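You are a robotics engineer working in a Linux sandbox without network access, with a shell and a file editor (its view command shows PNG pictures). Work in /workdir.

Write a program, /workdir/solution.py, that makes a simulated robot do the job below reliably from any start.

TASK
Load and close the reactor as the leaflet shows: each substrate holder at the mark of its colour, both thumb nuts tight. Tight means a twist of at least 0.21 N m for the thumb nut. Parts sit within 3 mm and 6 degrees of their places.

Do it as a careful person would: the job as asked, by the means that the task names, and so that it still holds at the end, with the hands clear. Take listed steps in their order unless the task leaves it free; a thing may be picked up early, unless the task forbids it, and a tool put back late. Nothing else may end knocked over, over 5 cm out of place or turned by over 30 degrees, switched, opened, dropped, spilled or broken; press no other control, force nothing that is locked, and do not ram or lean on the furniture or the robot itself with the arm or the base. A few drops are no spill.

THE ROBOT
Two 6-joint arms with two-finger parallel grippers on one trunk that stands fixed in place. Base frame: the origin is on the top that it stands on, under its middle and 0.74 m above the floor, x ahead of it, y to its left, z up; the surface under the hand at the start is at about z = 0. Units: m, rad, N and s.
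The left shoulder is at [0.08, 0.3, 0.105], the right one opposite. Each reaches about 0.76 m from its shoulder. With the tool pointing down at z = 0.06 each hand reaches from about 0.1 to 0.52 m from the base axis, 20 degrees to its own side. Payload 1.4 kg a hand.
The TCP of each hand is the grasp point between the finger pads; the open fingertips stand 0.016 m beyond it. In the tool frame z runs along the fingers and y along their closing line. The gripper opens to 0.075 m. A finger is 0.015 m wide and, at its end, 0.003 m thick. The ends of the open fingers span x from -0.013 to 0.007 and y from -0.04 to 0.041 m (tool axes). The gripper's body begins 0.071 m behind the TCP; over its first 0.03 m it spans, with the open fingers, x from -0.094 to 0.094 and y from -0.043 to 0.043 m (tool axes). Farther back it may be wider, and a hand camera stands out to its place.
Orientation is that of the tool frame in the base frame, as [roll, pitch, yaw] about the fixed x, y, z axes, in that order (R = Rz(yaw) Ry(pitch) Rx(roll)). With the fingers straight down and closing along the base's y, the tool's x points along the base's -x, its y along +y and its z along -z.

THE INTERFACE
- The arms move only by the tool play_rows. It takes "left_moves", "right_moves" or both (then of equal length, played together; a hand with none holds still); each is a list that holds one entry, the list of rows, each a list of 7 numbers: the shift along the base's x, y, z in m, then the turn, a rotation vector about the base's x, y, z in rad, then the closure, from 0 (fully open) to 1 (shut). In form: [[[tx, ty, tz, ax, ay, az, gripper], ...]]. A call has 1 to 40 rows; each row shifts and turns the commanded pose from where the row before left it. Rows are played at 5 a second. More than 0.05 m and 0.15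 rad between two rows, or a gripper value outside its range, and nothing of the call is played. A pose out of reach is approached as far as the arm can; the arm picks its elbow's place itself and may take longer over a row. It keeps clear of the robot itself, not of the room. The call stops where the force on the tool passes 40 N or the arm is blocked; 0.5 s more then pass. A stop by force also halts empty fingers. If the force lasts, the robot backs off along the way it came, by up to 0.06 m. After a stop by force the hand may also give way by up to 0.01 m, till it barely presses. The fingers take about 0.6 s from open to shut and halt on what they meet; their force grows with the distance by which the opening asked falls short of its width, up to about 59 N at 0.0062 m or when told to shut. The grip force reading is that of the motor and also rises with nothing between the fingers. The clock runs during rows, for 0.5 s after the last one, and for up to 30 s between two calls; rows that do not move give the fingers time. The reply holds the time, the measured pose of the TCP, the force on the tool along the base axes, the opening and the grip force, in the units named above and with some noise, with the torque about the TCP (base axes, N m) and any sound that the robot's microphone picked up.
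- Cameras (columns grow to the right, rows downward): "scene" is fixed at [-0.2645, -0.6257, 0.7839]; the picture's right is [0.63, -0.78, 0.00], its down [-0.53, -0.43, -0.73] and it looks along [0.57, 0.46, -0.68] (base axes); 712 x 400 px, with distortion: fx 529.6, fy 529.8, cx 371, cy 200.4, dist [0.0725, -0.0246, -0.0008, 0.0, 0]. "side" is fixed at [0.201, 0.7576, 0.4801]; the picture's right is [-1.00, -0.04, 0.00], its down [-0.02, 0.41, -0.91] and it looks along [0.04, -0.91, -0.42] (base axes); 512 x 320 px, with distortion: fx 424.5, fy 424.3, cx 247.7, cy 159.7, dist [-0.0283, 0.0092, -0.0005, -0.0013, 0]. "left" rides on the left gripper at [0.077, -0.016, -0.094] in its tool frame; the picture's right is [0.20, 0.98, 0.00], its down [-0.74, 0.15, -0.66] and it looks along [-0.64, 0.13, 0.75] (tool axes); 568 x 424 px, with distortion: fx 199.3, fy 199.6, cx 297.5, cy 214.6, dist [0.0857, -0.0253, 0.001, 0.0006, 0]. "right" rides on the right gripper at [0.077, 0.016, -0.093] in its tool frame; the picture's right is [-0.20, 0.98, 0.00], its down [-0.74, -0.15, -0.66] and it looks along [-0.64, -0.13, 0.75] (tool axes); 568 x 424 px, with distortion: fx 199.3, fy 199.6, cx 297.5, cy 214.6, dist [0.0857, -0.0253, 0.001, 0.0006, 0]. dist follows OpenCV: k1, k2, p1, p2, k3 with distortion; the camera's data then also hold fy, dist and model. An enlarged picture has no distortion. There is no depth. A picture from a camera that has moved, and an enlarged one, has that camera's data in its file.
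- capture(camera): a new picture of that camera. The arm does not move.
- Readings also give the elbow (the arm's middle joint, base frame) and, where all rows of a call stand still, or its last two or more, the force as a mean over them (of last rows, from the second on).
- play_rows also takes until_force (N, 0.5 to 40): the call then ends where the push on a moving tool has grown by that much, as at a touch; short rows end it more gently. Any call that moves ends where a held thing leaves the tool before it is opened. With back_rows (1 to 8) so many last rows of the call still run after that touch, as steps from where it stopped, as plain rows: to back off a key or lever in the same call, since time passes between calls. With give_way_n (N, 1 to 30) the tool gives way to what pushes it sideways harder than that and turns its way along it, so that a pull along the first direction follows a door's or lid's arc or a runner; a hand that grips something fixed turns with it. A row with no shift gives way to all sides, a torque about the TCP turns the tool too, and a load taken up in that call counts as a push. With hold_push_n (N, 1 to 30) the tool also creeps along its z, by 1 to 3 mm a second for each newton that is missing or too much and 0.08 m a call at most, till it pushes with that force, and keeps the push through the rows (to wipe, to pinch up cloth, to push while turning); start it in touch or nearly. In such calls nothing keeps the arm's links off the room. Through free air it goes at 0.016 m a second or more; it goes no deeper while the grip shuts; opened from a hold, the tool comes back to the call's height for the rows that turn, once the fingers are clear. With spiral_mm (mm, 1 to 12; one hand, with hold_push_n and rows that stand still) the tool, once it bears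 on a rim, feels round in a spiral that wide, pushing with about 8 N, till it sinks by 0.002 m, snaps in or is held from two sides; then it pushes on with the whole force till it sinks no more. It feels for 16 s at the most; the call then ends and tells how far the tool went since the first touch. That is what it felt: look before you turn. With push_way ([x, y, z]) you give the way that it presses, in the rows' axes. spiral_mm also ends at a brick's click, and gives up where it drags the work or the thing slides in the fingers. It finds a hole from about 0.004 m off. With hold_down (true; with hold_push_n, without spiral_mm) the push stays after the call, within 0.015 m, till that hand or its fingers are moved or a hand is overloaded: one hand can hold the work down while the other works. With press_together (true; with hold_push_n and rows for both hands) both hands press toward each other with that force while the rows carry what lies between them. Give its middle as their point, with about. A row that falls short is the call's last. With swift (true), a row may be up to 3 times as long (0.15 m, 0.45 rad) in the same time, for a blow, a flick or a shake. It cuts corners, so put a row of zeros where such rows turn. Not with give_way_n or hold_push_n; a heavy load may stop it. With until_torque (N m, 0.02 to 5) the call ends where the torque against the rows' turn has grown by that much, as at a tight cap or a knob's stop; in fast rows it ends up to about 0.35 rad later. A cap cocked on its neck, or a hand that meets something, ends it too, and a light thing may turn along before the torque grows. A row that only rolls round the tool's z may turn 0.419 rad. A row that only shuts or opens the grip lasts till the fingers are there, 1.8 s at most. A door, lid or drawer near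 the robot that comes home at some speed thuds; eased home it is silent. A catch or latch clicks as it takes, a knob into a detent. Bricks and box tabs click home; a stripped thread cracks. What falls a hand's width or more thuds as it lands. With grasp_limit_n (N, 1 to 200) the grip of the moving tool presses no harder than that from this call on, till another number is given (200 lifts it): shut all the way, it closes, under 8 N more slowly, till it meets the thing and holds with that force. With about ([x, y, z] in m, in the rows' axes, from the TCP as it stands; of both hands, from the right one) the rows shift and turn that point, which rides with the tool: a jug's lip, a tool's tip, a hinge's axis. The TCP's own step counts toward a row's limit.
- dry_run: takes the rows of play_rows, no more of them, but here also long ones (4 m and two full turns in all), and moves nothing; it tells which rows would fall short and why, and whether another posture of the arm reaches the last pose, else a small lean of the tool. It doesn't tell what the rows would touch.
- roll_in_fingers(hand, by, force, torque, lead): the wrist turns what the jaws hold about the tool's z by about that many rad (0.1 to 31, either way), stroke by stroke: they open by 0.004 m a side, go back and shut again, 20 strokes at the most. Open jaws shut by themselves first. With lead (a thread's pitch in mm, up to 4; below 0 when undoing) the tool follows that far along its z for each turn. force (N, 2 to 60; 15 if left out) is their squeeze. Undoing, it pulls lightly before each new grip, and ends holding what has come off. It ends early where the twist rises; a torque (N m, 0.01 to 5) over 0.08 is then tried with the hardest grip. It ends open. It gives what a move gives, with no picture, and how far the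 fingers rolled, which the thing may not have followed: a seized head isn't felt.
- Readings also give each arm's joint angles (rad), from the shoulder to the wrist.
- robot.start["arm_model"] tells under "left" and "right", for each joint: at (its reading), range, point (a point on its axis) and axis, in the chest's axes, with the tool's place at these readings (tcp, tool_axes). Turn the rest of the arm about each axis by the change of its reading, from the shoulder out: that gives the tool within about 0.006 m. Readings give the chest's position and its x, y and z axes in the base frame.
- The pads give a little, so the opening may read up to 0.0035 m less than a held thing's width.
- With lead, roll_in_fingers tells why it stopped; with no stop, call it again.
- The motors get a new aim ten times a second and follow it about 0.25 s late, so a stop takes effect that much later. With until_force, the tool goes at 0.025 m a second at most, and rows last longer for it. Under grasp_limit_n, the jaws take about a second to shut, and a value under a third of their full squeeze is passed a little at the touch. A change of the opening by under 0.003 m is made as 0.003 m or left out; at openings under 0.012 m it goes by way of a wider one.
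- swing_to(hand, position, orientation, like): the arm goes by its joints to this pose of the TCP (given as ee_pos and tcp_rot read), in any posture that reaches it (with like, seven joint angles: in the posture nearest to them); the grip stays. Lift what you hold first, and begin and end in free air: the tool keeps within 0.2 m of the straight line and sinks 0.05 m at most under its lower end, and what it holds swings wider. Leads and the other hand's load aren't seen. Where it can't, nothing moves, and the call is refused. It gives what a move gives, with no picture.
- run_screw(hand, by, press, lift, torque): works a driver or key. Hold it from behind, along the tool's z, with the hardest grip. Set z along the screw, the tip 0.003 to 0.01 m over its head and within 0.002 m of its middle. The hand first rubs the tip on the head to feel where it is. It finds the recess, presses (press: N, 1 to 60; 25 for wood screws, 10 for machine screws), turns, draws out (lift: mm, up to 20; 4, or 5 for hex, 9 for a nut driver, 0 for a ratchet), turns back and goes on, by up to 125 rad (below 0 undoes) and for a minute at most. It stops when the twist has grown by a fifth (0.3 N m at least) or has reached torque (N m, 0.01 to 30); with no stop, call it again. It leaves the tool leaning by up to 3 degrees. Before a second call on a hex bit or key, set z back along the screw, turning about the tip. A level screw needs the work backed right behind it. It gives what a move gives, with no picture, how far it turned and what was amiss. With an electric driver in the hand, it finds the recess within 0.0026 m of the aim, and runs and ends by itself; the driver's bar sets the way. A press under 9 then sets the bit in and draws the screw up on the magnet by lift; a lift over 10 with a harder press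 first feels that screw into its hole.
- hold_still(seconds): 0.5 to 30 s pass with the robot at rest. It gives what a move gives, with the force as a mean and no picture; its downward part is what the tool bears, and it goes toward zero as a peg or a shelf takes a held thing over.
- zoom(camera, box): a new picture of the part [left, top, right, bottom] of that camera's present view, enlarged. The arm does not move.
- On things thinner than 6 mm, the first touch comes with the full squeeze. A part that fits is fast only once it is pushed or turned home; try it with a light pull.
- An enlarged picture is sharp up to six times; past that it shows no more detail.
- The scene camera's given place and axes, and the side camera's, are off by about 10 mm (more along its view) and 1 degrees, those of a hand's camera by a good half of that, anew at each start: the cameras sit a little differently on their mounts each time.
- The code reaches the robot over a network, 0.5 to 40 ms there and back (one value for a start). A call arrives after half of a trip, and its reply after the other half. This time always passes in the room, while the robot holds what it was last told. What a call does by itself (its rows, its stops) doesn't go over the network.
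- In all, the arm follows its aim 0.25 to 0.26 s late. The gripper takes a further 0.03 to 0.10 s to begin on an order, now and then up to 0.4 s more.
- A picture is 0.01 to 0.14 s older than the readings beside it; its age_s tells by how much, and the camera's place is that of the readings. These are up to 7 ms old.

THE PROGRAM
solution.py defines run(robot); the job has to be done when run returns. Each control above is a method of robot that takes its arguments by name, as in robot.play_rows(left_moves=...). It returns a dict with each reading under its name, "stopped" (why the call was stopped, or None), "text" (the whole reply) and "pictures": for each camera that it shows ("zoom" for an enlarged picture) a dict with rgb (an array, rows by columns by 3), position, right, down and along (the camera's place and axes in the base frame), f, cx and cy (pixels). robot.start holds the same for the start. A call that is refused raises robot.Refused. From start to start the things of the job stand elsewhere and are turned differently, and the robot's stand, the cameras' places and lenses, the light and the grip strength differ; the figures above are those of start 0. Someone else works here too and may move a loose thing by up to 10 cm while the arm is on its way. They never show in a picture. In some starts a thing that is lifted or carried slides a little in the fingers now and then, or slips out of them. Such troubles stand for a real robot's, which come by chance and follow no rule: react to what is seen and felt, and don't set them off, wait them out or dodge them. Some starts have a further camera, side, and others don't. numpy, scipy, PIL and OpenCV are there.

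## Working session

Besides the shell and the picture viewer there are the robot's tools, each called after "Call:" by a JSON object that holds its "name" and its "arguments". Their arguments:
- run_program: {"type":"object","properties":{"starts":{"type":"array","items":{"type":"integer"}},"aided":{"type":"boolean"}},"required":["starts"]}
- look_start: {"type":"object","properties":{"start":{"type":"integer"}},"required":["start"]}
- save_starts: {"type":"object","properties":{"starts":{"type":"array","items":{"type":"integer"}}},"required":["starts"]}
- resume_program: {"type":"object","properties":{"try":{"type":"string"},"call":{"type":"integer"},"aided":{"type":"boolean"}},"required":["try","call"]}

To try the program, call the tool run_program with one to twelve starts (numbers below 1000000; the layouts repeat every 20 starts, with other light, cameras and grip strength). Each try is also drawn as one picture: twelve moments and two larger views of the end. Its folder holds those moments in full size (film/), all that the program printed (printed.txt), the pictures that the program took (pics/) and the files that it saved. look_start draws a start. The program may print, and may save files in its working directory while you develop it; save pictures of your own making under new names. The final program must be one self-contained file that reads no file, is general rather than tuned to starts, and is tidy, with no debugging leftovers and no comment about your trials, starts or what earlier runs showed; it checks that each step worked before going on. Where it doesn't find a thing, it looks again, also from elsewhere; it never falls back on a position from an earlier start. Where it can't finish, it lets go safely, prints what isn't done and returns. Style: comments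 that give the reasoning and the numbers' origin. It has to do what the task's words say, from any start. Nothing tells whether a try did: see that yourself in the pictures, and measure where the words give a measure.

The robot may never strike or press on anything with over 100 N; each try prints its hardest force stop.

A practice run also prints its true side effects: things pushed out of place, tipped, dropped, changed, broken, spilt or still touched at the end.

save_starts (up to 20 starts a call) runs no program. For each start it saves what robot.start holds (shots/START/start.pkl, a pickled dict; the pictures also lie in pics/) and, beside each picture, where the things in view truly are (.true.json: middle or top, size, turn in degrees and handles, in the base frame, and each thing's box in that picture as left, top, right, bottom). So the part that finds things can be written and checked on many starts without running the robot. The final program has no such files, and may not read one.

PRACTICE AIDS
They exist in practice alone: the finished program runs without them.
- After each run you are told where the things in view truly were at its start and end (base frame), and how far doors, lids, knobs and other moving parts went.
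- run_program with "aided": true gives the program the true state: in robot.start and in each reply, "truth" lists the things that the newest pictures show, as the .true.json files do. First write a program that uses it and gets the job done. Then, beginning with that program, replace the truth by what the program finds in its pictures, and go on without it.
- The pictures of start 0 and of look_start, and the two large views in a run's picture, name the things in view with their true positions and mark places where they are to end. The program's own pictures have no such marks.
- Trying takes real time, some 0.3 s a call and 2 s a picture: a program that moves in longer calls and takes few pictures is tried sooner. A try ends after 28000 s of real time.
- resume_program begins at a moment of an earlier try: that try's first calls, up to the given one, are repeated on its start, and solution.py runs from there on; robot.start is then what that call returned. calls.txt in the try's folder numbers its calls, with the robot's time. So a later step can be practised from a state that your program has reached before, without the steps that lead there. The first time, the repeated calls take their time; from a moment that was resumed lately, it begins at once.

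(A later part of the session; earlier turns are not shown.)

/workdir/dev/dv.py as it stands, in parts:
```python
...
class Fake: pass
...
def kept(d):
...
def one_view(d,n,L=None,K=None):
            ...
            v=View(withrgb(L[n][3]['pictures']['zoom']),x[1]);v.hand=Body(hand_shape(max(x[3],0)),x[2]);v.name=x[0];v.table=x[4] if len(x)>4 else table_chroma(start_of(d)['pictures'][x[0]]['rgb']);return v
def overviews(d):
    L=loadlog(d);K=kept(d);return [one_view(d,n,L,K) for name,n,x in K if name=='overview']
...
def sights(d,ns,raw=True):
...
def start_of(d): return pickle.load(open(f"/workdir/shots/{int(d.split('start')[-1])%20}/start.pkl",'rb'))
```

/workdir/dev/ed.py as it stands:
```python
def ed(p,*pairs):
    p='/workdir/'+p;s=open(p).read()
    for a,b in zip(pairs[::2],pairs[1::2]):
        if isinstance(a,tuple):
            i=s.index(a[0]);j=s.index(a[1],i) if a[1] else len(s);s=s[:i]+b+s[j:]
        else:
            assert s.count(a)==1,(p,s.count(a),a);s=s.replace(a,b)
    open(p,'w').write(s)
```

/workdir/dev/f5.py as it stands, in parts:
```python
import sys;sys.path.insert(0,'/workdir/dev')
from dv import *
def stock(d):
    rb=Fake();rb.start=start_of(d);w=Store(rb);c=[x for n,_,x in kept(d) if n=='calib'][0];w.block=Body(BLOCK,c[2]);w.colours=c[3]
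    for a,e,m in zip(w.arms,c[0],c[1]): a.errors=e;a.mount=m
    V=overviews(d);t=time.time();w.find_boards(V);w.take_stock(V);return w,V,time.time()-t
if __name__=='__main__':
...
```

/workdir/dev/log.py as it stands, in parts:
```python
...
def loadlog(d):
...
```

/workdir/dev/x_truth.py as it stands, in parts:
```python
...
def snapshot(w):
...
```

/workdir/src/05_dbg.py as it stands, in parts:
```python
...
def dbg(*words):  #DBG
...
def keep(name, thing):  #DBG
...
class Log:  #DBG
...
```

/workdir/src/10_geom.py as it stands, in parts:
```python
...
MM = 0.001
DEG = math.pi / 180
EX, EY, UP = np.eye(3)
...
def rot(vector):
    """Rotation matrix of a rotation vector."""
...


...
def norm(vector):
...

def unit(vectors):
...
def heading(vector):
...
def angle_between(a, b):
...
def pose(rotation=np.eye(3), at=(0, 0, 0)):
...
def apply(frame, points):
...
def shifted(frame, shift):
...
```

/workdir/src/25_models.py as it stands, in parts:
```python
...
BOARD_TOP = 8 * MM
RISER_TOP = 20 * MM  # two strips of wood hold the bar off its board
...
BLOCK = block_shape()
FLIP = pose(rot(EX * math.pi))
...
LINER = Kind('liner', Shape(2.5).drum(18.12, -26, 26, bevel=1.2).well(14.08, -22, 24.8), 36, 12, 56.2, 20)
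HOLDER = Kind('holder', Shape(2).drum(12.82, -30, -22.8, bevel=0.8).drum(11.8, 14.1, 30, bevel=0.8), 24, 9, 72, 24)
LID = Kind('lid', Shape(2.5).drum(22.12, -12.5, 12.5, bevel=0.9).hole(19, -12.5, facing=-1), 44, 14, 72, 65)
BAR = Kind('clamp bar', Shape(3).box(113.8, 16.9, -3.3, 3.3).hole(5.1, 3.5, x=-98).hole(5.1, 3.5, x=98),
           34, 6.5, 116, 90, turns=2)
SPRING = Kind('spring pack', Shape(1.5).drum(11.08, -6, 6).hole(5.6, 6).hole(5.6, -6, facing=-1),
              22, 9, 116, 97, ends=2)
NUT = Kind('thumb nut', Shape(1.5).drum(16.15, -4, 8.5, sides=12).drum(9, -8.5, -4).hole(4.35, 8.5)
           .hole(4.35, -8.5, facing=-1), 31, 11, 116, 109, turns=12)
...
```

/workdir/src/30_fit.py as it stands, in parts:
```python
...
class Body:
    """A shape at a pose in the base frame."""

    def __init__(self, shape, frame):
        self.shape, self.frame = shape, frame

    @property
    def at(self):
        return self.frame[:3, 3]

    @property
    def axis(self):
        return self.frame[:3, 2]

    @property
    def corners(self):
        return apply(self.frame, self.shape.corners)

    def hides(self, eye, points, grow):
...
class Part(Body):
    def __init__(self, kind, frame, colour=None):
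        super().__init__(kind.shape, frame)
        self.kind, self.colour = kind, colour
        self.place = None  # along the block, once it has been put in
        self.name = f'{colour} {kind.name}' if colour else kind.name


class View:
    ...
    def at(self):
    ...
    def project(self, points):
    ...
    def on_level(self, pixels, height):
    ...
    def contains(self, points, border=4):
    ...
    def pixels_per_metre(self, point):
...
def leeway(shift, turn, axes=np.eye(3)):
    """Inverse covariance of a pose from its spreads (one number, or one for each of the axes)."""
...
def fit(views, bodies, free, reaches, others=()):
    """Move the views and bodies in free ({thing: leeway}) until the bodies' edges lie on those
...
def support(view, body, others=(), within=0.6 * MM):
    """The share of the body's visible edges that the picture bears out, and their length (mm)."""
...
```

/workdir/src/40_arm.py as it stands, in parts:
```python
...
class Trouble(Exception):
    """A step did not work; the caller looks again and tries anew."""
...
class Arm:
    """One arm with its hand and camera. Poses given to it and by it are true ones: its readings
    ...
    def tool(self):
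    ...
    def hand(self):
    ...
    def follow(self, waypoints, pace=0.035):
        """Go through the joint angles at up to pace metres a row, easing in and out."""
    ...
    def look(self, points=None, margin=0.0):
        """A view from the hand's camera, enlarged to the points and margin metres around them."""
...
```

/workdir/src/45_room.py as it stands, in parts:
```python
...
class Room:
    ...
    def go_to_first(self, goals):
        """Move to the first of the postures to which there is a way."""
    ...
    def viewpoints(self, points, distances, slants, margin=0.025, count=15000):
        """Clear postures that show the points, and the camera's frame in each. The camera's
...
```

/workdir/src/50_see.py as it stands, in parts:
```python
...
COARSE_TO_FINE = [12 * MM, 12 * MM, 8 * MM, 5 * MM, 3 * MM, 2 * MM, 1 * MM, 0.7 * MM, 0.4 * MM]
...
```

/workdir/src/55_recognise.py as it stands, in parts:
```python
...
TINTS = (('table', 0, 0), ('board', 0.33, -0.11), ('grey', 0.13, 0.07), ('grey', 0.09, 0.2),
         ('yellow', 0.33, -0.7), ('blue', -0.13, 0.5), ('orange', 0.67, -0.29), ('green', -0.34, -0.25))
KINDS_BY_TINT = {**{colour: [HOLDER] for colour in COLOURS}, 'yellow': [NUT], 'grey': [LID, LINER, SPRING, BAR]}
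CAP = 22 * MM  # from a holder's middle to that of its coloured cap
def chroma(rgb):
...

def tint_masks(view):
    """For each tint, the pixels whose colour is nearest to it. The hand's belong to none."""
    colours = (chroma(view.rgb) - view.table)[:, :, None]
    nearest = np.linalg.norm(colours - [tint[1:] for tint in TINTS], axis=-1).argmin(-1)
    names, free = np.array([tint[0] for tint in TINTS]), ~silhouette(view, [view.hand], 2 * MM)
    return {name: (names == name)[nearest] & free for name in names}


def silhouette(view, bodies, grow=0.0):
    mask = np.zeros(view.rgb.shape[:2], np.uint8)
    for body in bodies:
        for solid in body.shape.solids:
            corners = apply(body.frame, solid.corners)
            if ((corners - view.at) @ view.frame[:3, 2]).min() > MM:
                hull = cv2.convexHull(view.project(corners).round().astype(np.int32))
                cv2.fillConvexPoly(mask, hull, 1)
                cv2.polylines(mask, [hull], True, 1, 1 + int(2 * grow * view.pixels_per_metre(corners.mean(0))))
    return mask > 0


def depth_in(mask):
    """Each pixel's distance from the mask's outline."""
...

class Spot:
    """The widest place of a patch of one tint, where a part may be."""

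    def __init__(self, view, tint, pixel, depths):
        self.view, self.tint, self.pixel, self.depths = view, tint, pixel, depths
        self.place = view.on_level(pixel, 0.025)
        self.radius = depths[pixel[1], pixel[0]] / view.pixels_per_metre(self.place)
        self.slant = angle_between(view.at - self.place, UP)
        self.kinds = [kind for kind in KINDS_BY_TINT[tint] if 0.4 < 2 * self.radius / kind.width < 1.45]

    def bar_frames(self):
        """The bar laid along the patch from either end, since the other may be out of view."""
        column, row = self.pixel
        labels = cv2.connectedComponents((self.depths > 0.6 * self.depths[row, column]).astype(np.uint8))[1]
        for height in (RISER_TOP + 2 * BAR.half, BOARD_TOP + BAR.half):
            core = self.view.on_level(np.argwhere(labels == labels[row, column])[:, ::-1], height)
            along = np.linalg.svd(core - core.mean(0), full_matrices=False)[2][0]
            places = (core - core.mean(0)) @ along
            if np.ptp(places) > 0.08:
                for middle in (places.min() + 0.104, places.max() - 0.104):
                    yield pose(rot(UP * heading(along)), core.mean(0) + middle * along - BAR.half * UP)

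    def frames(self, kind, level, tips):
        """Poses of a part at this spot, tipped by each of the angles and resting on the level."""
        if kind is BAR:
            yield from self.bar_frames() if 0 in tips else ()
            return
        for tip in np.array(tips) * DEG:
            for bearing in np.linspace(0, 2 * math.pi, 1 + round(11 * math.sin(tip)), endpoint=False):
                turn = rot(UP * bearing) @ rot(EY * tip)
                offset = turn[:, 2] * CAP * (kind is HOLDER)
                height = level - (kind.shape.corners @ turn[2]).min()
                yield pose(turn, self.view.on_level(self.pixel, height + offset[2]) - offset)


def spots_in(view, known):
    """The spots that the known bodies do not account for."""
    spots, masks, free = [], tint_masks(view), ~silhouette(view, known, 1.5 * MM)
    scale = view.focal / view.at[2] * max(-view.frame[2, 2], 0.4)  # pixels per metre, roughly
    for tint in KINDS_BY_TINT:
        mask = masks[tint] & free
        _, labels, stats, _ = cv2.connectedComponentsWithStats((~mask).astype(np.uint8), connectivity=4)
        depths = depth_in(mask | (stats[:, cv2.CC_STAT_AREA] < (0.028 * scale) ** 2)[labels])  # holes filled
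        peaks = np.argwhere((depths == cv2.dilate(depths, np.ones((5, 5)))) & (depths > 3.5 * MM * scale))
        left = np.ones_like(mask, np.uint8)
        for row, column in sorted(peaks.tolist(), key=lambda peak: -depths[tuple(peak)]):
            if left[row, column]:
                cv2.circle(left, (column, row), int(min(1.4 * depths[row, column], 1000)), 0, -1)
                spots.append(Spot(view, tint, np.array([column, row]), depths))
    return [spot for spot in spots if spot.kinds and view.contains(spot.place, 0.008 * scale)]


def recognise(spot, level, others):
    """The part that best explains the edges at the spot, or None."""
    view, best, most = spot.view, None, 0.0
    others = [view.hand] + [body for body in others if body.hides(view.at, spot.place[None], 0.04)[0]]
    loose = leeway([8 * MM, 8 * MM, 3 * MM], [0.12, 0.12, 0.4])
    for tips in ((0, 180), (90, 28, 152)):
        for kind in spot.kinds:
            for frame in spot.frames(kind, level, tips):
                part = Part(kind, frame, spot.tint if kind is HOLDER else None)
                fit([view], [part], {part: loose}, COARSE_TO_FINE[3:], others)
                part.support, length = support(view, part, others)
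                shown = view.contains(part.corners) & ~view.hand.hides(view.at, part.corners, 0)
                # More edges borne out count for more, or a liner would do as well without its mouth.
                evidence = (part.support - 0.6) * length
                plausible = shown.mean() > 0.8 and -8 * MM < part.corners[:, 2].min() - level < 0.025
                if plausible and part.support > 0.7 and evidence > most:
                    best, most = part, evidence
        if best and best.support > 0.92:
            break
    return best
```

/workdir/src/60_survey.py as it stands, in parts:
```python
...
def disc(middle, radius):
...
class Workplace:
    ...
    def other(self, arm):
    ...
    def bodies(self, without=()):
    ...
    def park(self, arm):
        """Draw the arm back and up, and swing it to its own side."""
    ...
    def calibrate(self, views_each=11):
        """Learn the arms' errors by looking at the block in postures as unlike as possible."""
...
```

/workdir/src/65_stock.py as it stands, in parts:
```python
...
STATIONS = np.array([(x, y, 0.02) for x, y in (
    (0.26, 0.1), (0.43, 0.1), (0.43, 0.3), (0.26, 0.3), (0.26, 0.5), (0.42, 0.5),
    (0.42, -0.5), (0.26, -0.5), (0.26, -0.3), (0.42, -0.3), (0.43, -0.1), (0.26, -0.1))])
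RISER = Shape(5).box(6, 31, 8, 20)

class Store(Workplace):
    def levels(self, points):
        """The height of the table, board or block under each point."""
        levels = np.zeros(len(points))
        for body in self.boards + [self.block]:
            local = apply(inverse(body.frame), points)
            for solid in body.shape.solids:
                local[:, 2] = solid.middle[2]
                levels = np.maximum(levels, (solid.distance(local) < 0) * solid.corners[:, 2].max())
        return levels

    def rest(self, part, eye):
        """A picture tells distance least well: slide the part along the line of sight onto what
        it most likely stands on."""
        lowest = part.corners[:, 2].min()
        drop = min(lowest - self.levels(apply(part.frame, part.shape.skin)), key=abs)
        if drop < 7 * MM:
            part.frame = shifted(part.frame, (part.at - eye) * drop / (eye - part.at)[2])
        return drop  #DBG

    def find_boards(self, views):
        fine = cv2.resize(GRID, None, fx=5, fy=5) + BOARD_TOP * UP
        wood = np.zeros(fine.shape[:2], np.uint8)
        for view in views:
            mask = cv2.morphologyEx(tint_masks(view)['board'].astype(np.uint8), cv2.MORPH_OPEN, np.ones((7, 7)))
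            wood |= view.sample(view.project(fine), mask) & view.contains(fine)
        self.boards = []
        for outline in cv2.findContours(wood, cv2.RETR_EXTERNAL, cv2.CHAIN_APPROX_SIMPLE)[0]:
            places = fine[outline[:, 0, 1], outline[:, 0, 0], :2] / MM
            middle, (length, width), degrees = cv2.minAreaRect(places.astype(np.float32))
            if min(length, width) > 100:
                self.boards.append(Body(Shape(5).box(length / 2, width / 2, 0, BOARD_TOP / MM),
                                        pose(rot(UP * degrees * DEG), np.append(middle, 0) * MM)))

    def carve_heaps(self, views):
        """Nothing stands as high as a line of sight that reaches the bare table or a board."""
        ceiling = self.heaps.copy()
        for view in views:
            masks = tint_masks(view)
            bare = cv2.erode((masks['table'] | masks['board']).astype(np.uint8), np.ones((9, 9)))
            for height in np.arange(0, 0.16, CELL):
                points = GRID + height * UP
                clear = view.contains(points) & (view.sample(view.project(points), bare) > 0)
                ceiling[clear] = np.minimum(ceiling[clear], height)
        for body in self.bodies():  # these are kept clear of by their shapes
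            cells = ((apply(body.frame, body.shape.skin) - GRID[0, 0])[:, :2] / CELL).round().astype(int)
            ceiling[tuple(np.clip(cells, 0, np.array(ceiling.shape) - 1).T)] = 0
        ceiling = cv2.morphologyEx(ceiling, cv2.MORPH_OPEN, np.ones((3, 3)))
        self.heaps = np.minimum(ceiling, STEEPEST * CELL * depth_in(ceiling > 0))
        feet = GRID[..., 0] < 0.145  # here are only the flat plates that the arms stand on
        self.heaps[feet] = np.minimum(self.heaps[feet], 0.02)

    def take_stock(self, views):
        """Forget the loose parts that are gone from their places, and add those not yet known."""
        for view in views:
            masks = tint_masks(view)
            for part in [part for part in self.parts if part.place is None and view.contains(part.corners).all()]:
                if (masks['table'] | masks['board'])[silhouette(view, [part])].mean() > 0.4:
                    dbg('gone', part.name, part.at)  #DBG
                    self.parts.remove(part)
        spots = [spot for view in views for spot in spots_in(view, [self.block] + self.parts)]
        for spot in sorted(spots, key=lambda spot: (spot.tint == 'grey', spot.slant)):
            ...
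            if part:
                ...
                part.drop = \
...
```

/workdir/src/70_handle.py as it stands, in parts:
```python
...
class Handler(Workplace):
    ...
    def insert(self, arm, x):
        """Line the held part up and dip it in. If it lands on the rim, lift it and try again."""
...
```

View /workdir/pics/m.png

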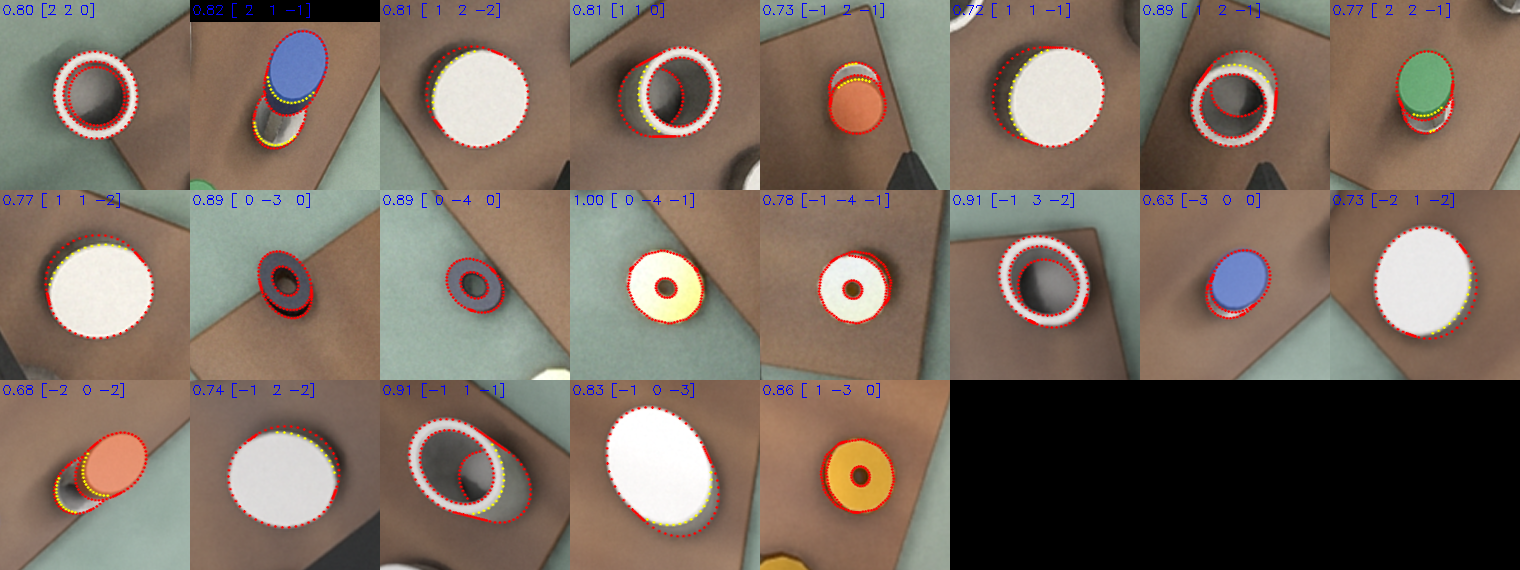

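```bash
cd /workdir && python - <<'E'
import sys;sys.path.insert(0,'/workdir/dev')
from ed import ed
ed('src/55_recognise.py',
"'grey': [LID, LINER, SPRING, BAR]}","\n                 'grey': [LID, LINER, SPRING, BAR, NUT]}  # glare can bleach the brass",
("def tint_masks(view):","def silhouette"),'''def sort_pixels(view):
    """Give the view, for each tint, a mask of the pixels whose colour is nearest to it. The outline
    of the bare table and boards then counts as an edge: a shaded wall differs from them in tint only."""
    colours = (chroma(view.rgb) - view.table)[:, :, None]
    nearest = np.linalg.norm(colours - [tint[1:] for tint in TINTS], axis=-1).argmin(-1)
    names, free = np.array([tint[0] for tint in TINTS]), ~silhouette(view, [view.hand], 2 * MM)
    view.masks = {name: (names == name)[nearest] & free for name in names}
    view.bare = cv2.medianBlur((view.masks['table'] | view.masks['board']).astype(np.uint8), 5)
    view.light = np.dstack([view.light, cv2.GaussianBlur(view.bare * np.float32(60 ** 2), (0, 0), 1.0)])
    return view


''',
"spots, masks, free = [], tint_masks(view), ~","spots, free = [], ~","mask = masks[tint] & free","mask = view.masks[tint] & free",
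("class Spot:","    def frames"),'''class Spot:
    """The widest place of a patch of one tint, where a part may be."""

    def __init__(self, view, tint, peak, depths):
        self.view, self.tint, self.peak, self.depths = view, tint, peak, depths
        core = self.core(0.8)
        self.pixel = core[np.linalg.norm(core - peak[::-1], axis=1) < 1.5 * depths[peak]].mean(0)
        self.place = view.on_level(self.pixel, 0.025)
        self.slant = angle_between(view.at - self.place, UP)
        width = 2 * depths[peak] / view.pixels_per_metre(self.place)
        self.kinds = [kind for kind in KINDS_BY_TINT[tint] if 0.4 < width / kind.width < 1.45]

    def core(self, share):
        """The pixels about the peak that lie at least that share as deep in the patch."""
        labels = cv2.connectedComponents((self.depths > share * self.depths[self.peak]).astype(np.uint8))[1]
        return np.argwhere(labels == labels[self.peak])[:, ::-1]

    def bar_frames(self):
        """The bar laid along the patch from either end, since the other may be out of view."""
        for height in (RISER_TOP + 2 * BAR.half, BOARD_TOP + BAR.half):
            core = self.view.on_level(self.core(0.6), height)
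            along = np.linalg.svd(core - core.mean(0), full_matrices=False)[2][0]
            places = (core - core.mean(0)) @ along
            if np.ptp(places) > 0.08:
                for middle in (places.min() + 0.104, places.max() - 0.104):
                    yield pose(rot(UP * heading(along)), core.mean(0) + middle * along - BAR.half * UP)

''',
"np.array([column, row]), depths))","(row, column), depths))",
("def recognise(","    return best\n"),'''def recognise(spot, level, others):
    """The part that best explains the edges at the spot, or None."""
    view, found = spot.view, [(0.0, None)]
    others = [view.hand] + [body for body in others if body.hides(view.at, spot.place[None], 0.04)[0]]

    def consider(kind, frame, tilt):
        part = Part(kind, frame, spot.tint if kind is HOLDER else None)
        fit([view], [part], {part: leeway([8 * MM, 8 * MM, 2 * MM], [tilt, tilt, 0.4])}, COARSE_TO_FINE[3:], others)
        part.support, length = support(view, part, others)
        shown = view.contains(part.corners) & ~view.hand.hides(view.at, part.corners, 0)
        if part.support > 0.7 and shown.mean() > 0.8 and -8 * MM < part.corners[:, 2].min() - level < 0.02:
            # More edges borne out count for more, or a liner would do as well without its mouth.
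            found.append(((part.support - 0.6 - tilt / 4) * length, part))
            found.sort(key=lambda entry: -entry[0])

    for tips, tilt in (((0, 180), 0.01), ((90, 28, 152), 0.2)):
        for kind in spot.kinds:
            for frame in spot.frames(kind, level, tips):
                consider(kind, frame, tilt)
        best = found[0][1]
        if best and best.kind is not BAR:
            consider(best.kind, best.frame @ FLIP, tilt)
        if best and best.support > 0.92:
            break
    return found[0][1]
''', "    return found[0][1]\n    return best\n","    return found[0][1]\n")
ed('src/65_stock.py',"tint_masks(view)['board']","view.masks['board']","""            masks = tint_masks(view)
            bare = cv2.erode((masks['table'] | masks['board']).astype(np.uint8), np.ones((9, 9)))""","            bare = cv2.erode(view.bare, np.ones((9, 9)))","            masks = tint_masks(view)\n","","(masks['table'] | masks['board'])[silh","view.bare[silh",
"""        drop = min(lowest - self.levels(apply(part.frame, part.shape.skin)), key=abs)
        if drop < 7 * MM:""","""        levels = self.levels(apply(part.frame, part.shape.skin))
        drop = lowest - levels.max() if part.kind is BAR else min(lowest - levels, key=abs)
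        if abs(drop) < 7 * MM:""")
ed('dev/f5.py',"V=overviews(d);t","V=[sort_pixels(v) for v in overviews(d)];t")
E
tail -5 src/55_recognise.py; cat > dev/f5.sh <<'E'
python dev/f5.py 1 2 4 6 7 10 > /tmp/a 2>&1 & python dev/f5.py 12 13 16 17 9 14 > /tmp/b 2>/dev/null; wait; cat /tmp/a /tmp/b | sed "s/, ('B', [0-9]*, \[[0-9., ]*\])//g; s/'//g"
E
sh dev/f5.sh
```

```text
        if best and best.support > 0.92:
            break
    return found[0][1]


t1 32s err 4.4 7.7 sup 0.70 0.91 [(TILT, liner, 162, 0), (TILT, blue holder, 155, 0), (MISS, clamp bar, [0.36, -0.38, 0.02], 0)] []
t2 25s err 3.1 11.4 sup 0.73 0.84 [(MISS, liner lid, [0.35, 0.23, 0.02], 0), (MISS, clamp bar, [0.41, -0.33, 0.02], 0)] [(EXTRA, liner, [0.36, 0.23, 0.04], 0.81)]
t4 18s err 2.5 9.0 sup 0.70 0.88 [(TILT, liner, 180, 0), (MISS, green substrate holder, [0.24, 0.23, 0.04], 0), (TILT, lid, 27, 0), (MISS, clamp bar, [0.34, -0.42, 0.02], 0), (TILT, thumb nut, 31, 0)] [(EXTRA, liner, [0.34, -0.32, 0.04], 0.75), (EXTRA, clamp bar, [0.34, -0.42, 0.01], 0.78)]
t6 19s err 2.7 9.1 sup 0.75 0.87 [(TILT, liner, 159, 0), (MISS, clamp bar, [0.36, -0.38, 0.02], 0)] []
t7 17s err 2.9 10.6 sup 0.71 0.82 [(MISS, white liner, [0.45, 0.28, 0.03], 0), (TILT, orange holder, 25, 0), (MISS, green substrate holder, [0.31, 0.42, 0.01], 91), (TILT, lid, 26, 0), (MISS, disc spring pack, [0.23, -0.18, 0.01], 90)] []
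10 10s err 2.7 5.1 sup 0.72 0.89 [(MISS, orange substrate holder, [0.27, 0.05, 0.04], 0)] [(EXTRA, spring pack, [0.27, 0.05, 0.02], 0.72)]
12 13s err 4.7 8.7 sup 0.72 0.88 [(MISS, liner lid, [0.3, 0.19, 0.02], 0), (MISS, thumb nut, [0.19, -0.43, 0.01], 0)] []
13 8s err 3.4 5.5 sup 0.71 0.89 [(MISS, white liner, [0.39, 0.3, 0.03], 0), (MISS, white liner, [0.39, 0.23, 0.03], 0), (MISS, orange substrate holder, [0.24, 0.23, 0.04], 0), (TILT, lid, 18, 0), (TILT, thumb nut, 13, 0)] [(EXTRA, orange holder, [0.23, 0.25, 0.04], 0.75), (EXTRA, thumb nut, [0.38, 0.31, 0.02], 0.85), (EXTRA, thumb nut, [0.38, 0.22, 0.02], 0.71)]
16 10s err 3.2 7.4 sup 0.70 0.84 [(TILT, lid, 19, 0)] []
17 12s err 1.8 6.2 sup 0.71 0.86 [(TILT, thumb nut, 16, 0)] [(EXTRA, spring pack, [0.35, 0.48, 0.01], 0.73)]
t9 14s err 2.9 9.1 sup 0.70 0.83 [(TILT, green holder, 24, 0)] []
14 12s err 2.9 5.8 sup 0.73 0.86 [(MISS, blue substrate holder, [0.32, 0.27, 0.04], 0), (MISS, liner lid, [0.4, 0.28, 0.02], 0), (TILT, lid, 15, 0)] []
```

```bash
cd /workdir && python - <<'E'
import sys;sys.path.insert(0,'/workdir/dev')
from ed import ed
s=open('src/55_recognise.py').read()
s=s[:s.index('class Spot:')]+'''def spots_in(view, known):
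    """The widest places of the tinted patches that the known bodies do not account for. For each:
    its tint, the kinds of part that are about as wide, its middle, and the ridge it lies on."""
    free = ~silhouette(view, known, 2 * MM)
    scale = view.focal / view.at[2] * max(-view.frame[2, 2], 0.4)  # pixels per metre, roughly
    for tint, kinds in KINDS_BY_TINT.items():
        mask = view.masks[tint] & free
        _, labels, stats, _ = cv2.connectedComponentsWithStats((~mask).astype(np.uint8), connectivity=4)
        depths = depth_in(mask | (stats[:, cv2.CC_STAT_AREA] < (0.028 * scale) ** 2)[labels])  # holes filled
        peaks = np.argwhere((depths == cv2.dilate(depths, np.ones((5, 5)))) & (depths > 3.5 * MM * scale))
        untaken = np.ones_like(mask, np.uint8)
        for peak in sorted(map(tuple, peaks.tolist()), key=lambda peak: -depths[peak]):
            if untaken[peak]:
                cv2.circle(untaken, peak[::-1], int(min(1.4 * depths[peak], 1000)), 0, -1)
                labels = cv2.connectedComponents((depths > 0.75 * depths[peak]).astype(np.uint8))[1]
                ridge = np.argwhere(labels == labels[peak])[:, ::-1]
                near = np.linalg.norm(ridge - peak[::-1], axis=1) < 1.5 * depths[peak]
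                middle = view.on_level(ridge[near].mean(0), RISER_TOP + BAR.half)
                width = 2 * depths[peak] / view.pixels_per_metre(middle)
                fitting = [kind for kind in kinds if 0.4 < width / kind.width < 1.45]
                if fitting:
                    yield tint, fitting, middle, view.on_level(ridge, middle[2])


def resting_frames(kind, eye, point, level, tips):
    """Poses of a part on the level, tipped by each of the angles in all directions, that put its
    middle (a holder's cap) on the line of sight through the point."""
    for tip in np.array(tips) * DEG:
        for bearing in np.linspace(0, 2 * math.pi, 1 + round(11 * math.sin(tip)), endpoint=False):
            turn = rot(UP * bearing) @ rot(EY * tip)
            offset = turn[:, 2] * CAP * (kind is HOLDER)
            height = level - (kind.shape.corners @ turn[2]).min() + offset[2]
            yield pose(turn, eye + (point - eye) * (eye[2] - height) / (eye - point)[2] - offset)


def bar_frames(ridge):
    """The bar laid along the ridge from either end, since the other may be out of view."""
    middle = ridge.mean(0)
    along = np.linalg.svd(ridge - middle, full_matrices=False)[2][0]
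    places = (ridge - middle) @ along
    return [pose(rot(UP * heading(along)), middle + offset * along)
            for offset in (places.min() + 0.1, places.max() - 0.1) if np.ptp(places) > 0.06]


def likeliest(view, guesses, tilt, others, best=None):
    """Of the parts guessed, the one that best explains the view's edges once it is fitted."""
    for part in guesses:
        near = [view.hand] + [body for body in others if body.hides(view.at, part.corners, 0.02).any()]
        loose, guess = leeway([8 * MM, 8 * MM, 4 * MM], [tilt, tilt, 0.4]), part.frame
        fit([view], [part], {part: loose}, COARSE_TO_FINE[3:] + COARSE_TO_FINE[-1:], near)
        part.support, length = support(view, part, near)
        # More edges borne out count for more, or a liner would do as well without its mouth.
        part.evidence = (part.support - 0.55 - tilt / 8) * length
        shown = view.contains(part.corners) & ~view.hand.hides(view.at, part.corners, 0)
        if part.support > 0.7 and shown.mean() > 0.8 and abs(part.at[2] - guess[2, 3]) < 0.02:
            best = max(best or part, part, key=lambda part: part.evidence)
    return best


def recognise(view, kinds, point, level, others):
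    """The part of one of the kinds that the view shows at the point, however it lies; or None."""
    best = None
    for tips, tilt in (((0, 180), 0.01), ((90, 28, 152), 0.2)):
        best = likeliest(view, [Part(kind, frame) for kind in kinds
                                for frame in resting_frames(kind, view.at, point, level, tips)], tilt, others, best)
        if best:  # now that its middle is known, the right guess is easier to fit
            kinds, point = [best.kind], best.at + CAP * best.axis * (best.kind is HOLDER)
            best = likeliest(view, [Part(best.kind, best.frame @ FLIP)], tilt, others, best)
    return best


'''
open('src/55_recognise.py','w').write(s)
s=open('src/65_stock.py').read()
s=s[:s.index('    def take_stock')]+'''    def take_stock(self, station):
        """Look down on the station, forget the loose parts that are gone from their places, and
        add those not yet known. Returns the view."""
        arm = self.arms[0 if station[1] > 0 else 1]
        area = disc(station, 0.15)
        self.face(arm, area, (0.26, 0.36), (0, 25 * DEG), lambda sights: np.arccos(sights[:, 2]))
        view = sort_pixels(arm.look(area, 0.01))
        keep('overview', station)  #DBG
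        for part in self.loose_parts():
            if view.contains(part.corners).all() and view.bare[silhouette(view, [part])].mean() > 0.5:
                dbg('gone', part.name, part.at)  #DBG
                self.parts.remove(part)
        for tint, kinds, middle, ridge in spots_in(view, self.bodies(self.boards)):
            beyond = view.on_level(view.project(middle[None]), 0)
            if middle[0] < 0.11 or any(part.hides(view.at, beyond, 3 * MM)[0] for part in self.parts):
                continue
            bars = [Part(BAR, frame) for frame in bar_frames(ridge) if BAR in kinds]
            part = None
            if bars:
                close = sort_pixels(arm.look(np.vstack([bar.corners for bar in bars]), 0.015))
                part = likeliest(close, bars, 0.01, self.bodies(self.boards))
                keep('spot', (tint, [BAR.name], middle, ridge))  #DBG
            kinds = [kind for kind in kinds if kind is not BAR]
            if kinds and not part:
                close = sort_pixels(arm.look(middle[None], 0.065))
                level = BOARD_TOP * close.masks['board'].sum() / max(close.bare.sum(), 1)
                part = recognise(close, kinds, middle, level, self.bodies(self.boards))
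                keep('spot', (tint, [kind.name for kind in kinds], middle, level))  #DBG
            if part:
                part.colour = tint if part.kind is HOLDER else None
                dbg('found', part.name, part.at * 1e3, part.axis, part.support)  #DBG
                self.parts.append(part)
        return view

    def survey(self):
        views = [self.take_stock(station) for station in STATIONS]
        self.find_boards(views)
        self.carve_heaps(views)

    def inspect(self, part):
        """Make sure how the part lies. That shows best from close by, at 45 degrees to its axis."""
        arm, others = self.arms[0 if part.at[1] > 0 else 1], self.bodies(self.boards + [part])

        def askew(sights):
            return np.abs(np.arccos(np.abs(sights @ part.axis)) - 45 * DEG)

        for _ in range(3):
            self.face(arm, part.corners, (0.15, 0.32), (10 * DEG, 55 * DEG), askew, others)
            view = sort_pixels(arm.look(part.corners, 0.025))
            point = part.at + CAP * part.axis * (part.kind is HOLDER)
            keep('inspect', (part.kind.name, part.frame, self.levels([point])[0]))  #DBG
            seen = None if part.kind is BAR else recognise(view, [part.kind], point, self.levels([point])[0], others)
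            seen = likeliest(view, [Part(part.kind, shifted(part.frame, UP * rise * MM)) for rise in (0, -5, 5, -10, 10)],
                             0.1, others, seen)
            if seen:
                part.frame = seen.frame
                drop = \\
                self.rest(part, view.at)
                dbg('inspected', part.name, part.at * 1e3, part.axis, seen.support, 'drop', drop * 1e3)  #DBG
                if askew(unit(view.at - part.at)) < 25 * DEG:
                    return
        if not seen:
            self.parts.remove(part)
            raise Trouble(f'the {part.name} is not where it was')


'''
open('src/65_stock.py','w').write(s)
ed('src/65_stock.py',"""np.append(middle, 0) * MM)))
""","""np.append(middle, 0) * MM)))
        for bar in self.loose_parts(BAR):
            under = pose(rot(UP * heading(bar.frame[:3, 0])), bar.at * [1, 1, 0])
            self.boards += [Body(RISER, under @ pose(at=side * 0.06 * EX)) for side in (-1, 1)]
""","class Store(Workplace):\n",'''class Store(Workplace):
    def loose_parts(self, kind=None):
        return [part for part in self.parts if part.place is None and kind in (None, part.kind)]

''')
ed('src/30_fit.py',"        self.name = f'{colour} {kind.name}' if colour else kind.name\n","""
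    @property
    def name(self):
        return f'{self.colour} {self.kind.name}' if self.colour else self.kind.name
""")
s=open('src/60_survey.py').read()
s=s[:s.index('    def overview')]+'''    def face(self, arm, points, distances, slants, cost, screens=()):
        """Bring the arm's camera to where it sees the points past the screening bodies. Its
        direction from them is chosen by a cost, and a little by chance, so that no two looks are alike."""
        self.park(self.other(arm))
        room = self.room(arm)
        postures, cameras = room.viewpoints(points, distances, slants)
        eyes = cameras[:, :3, 3]
        costs = cost(unit(eyes - points.mean(0))) + 0.05 * np.abs(postures - arm.command).sum(1)
        order = costs.argsort()[:60]
        hidden = [sum(body.hides(eye, points, 5 * MM).mean() for body in screens) for eye in eyes[order]]
        room.go_to_first(postures[order[(costs[order] + hidden).argsort()]])


'''
open('src/60_survey.py','w').write(s)
E
cat > dev/x_s.py <<'E'
NAMES={'white liner':LINER,'liner lid':LID,'clamp bar':BAR,'disc spring pack':SPRING,'thumb nut':NUT}
def run(robot):
    import traceback
    robot=Log(robot)
    try:
        w=Store(robot)
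        for a in w.arms: a.follow([np.array([-0.25, -0.35, 1.65, 1.45, math.pi / 2, 0])])
        w.calibrate();keep('calib',([a.errors for a in w.arms],[a.mount for a in w.arms],w.block.frame,w.colours))
        w.survey();keep('stock',[(p.kind.name,p.frame,p.colour,p.support) for p in w.parts]);snapshot(w)
        for p in list(w.parts):
            try: w.inspect(p)
            except Trouble as e: dbg('TROUBLE',e)
        keep('stock',[(p.kind.name,p.frame,p.colour,p.support) for p in w.parts]);snapshot(w)
    except Exception as e:
        dbg(traceback.format_exc());print('EXC',repr(e)[:200])
E
python - <<'E'
s=open('/workdir/src/05_dbg.py').read()
s+='''def snapshot(w):  #DBG
    keep('state', dict(arms=[{k: getattr(a, k) for k in ('errors', 'mount', 'command', 'joints', 'closure', 'opening', 'grip', 'trim', 'drift', 'table')} | {'held': w.parts.index(a.held) if a.held else None} for a in w.arms], block=w.block.frame, colours=w.colours, heaps=w.heaps, boards=[(b.shape.corners.max(0), b.frame) for b in w.boards], parts=[(p.kind.name, p.frame, p.colour, p.place) for p in w.parts]))  #DBG
'''
open('/workdir/src/05_dbg.py','w').write(s)
E
./build.sh dev/x_s.py && python - <<'E'
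import sys;sys.path.insert(0,'/workdir/dev')
from dv import *
d='/workdir/runs/021_start7';rb=Fake();rb.start=start_of(d);w=Store(rb);c=[x for n,_,x in kept(d) if n=='calib'][0];w.block=Body(BLOCK,c[2]);V=overviews(d)
Arm.follow=lambda s,p,**k:(setattr(s,'command',p[-1]),setattr(s,'joints',p[-1]))
L=loadlog(d);K=kept(d);ns=[n for nm,n,x in K if nm=='overview']
Arm.look=lambda s,p,m:one_view(d,ns[np.argmin([norm((v.at-(s.tool@s.mount)[:3,3])[:2]) for v in V])],L,K)
t=time.time();w.survey();print(time.time()-t,[p.name for p in w.parts],len(w.boards))
for p in w.parts[:2]+w.loose_parts(BAR):
    try: w.inspect(p)
    except Trouble as e: print(e)
print(time.time()-t)
E
```

```text
1764 solution.py
49.69648456573486 ['orange holder', 'lid', 'liner', 'green holder', 'lid', 'lid', 'liner', 'blue holder', 'thumb nut', 'thumb nut', 'spring pack', 'clamp bar'] 4
the lid is not where it was
the clamp bar is not where it was
57.44399428367615
```

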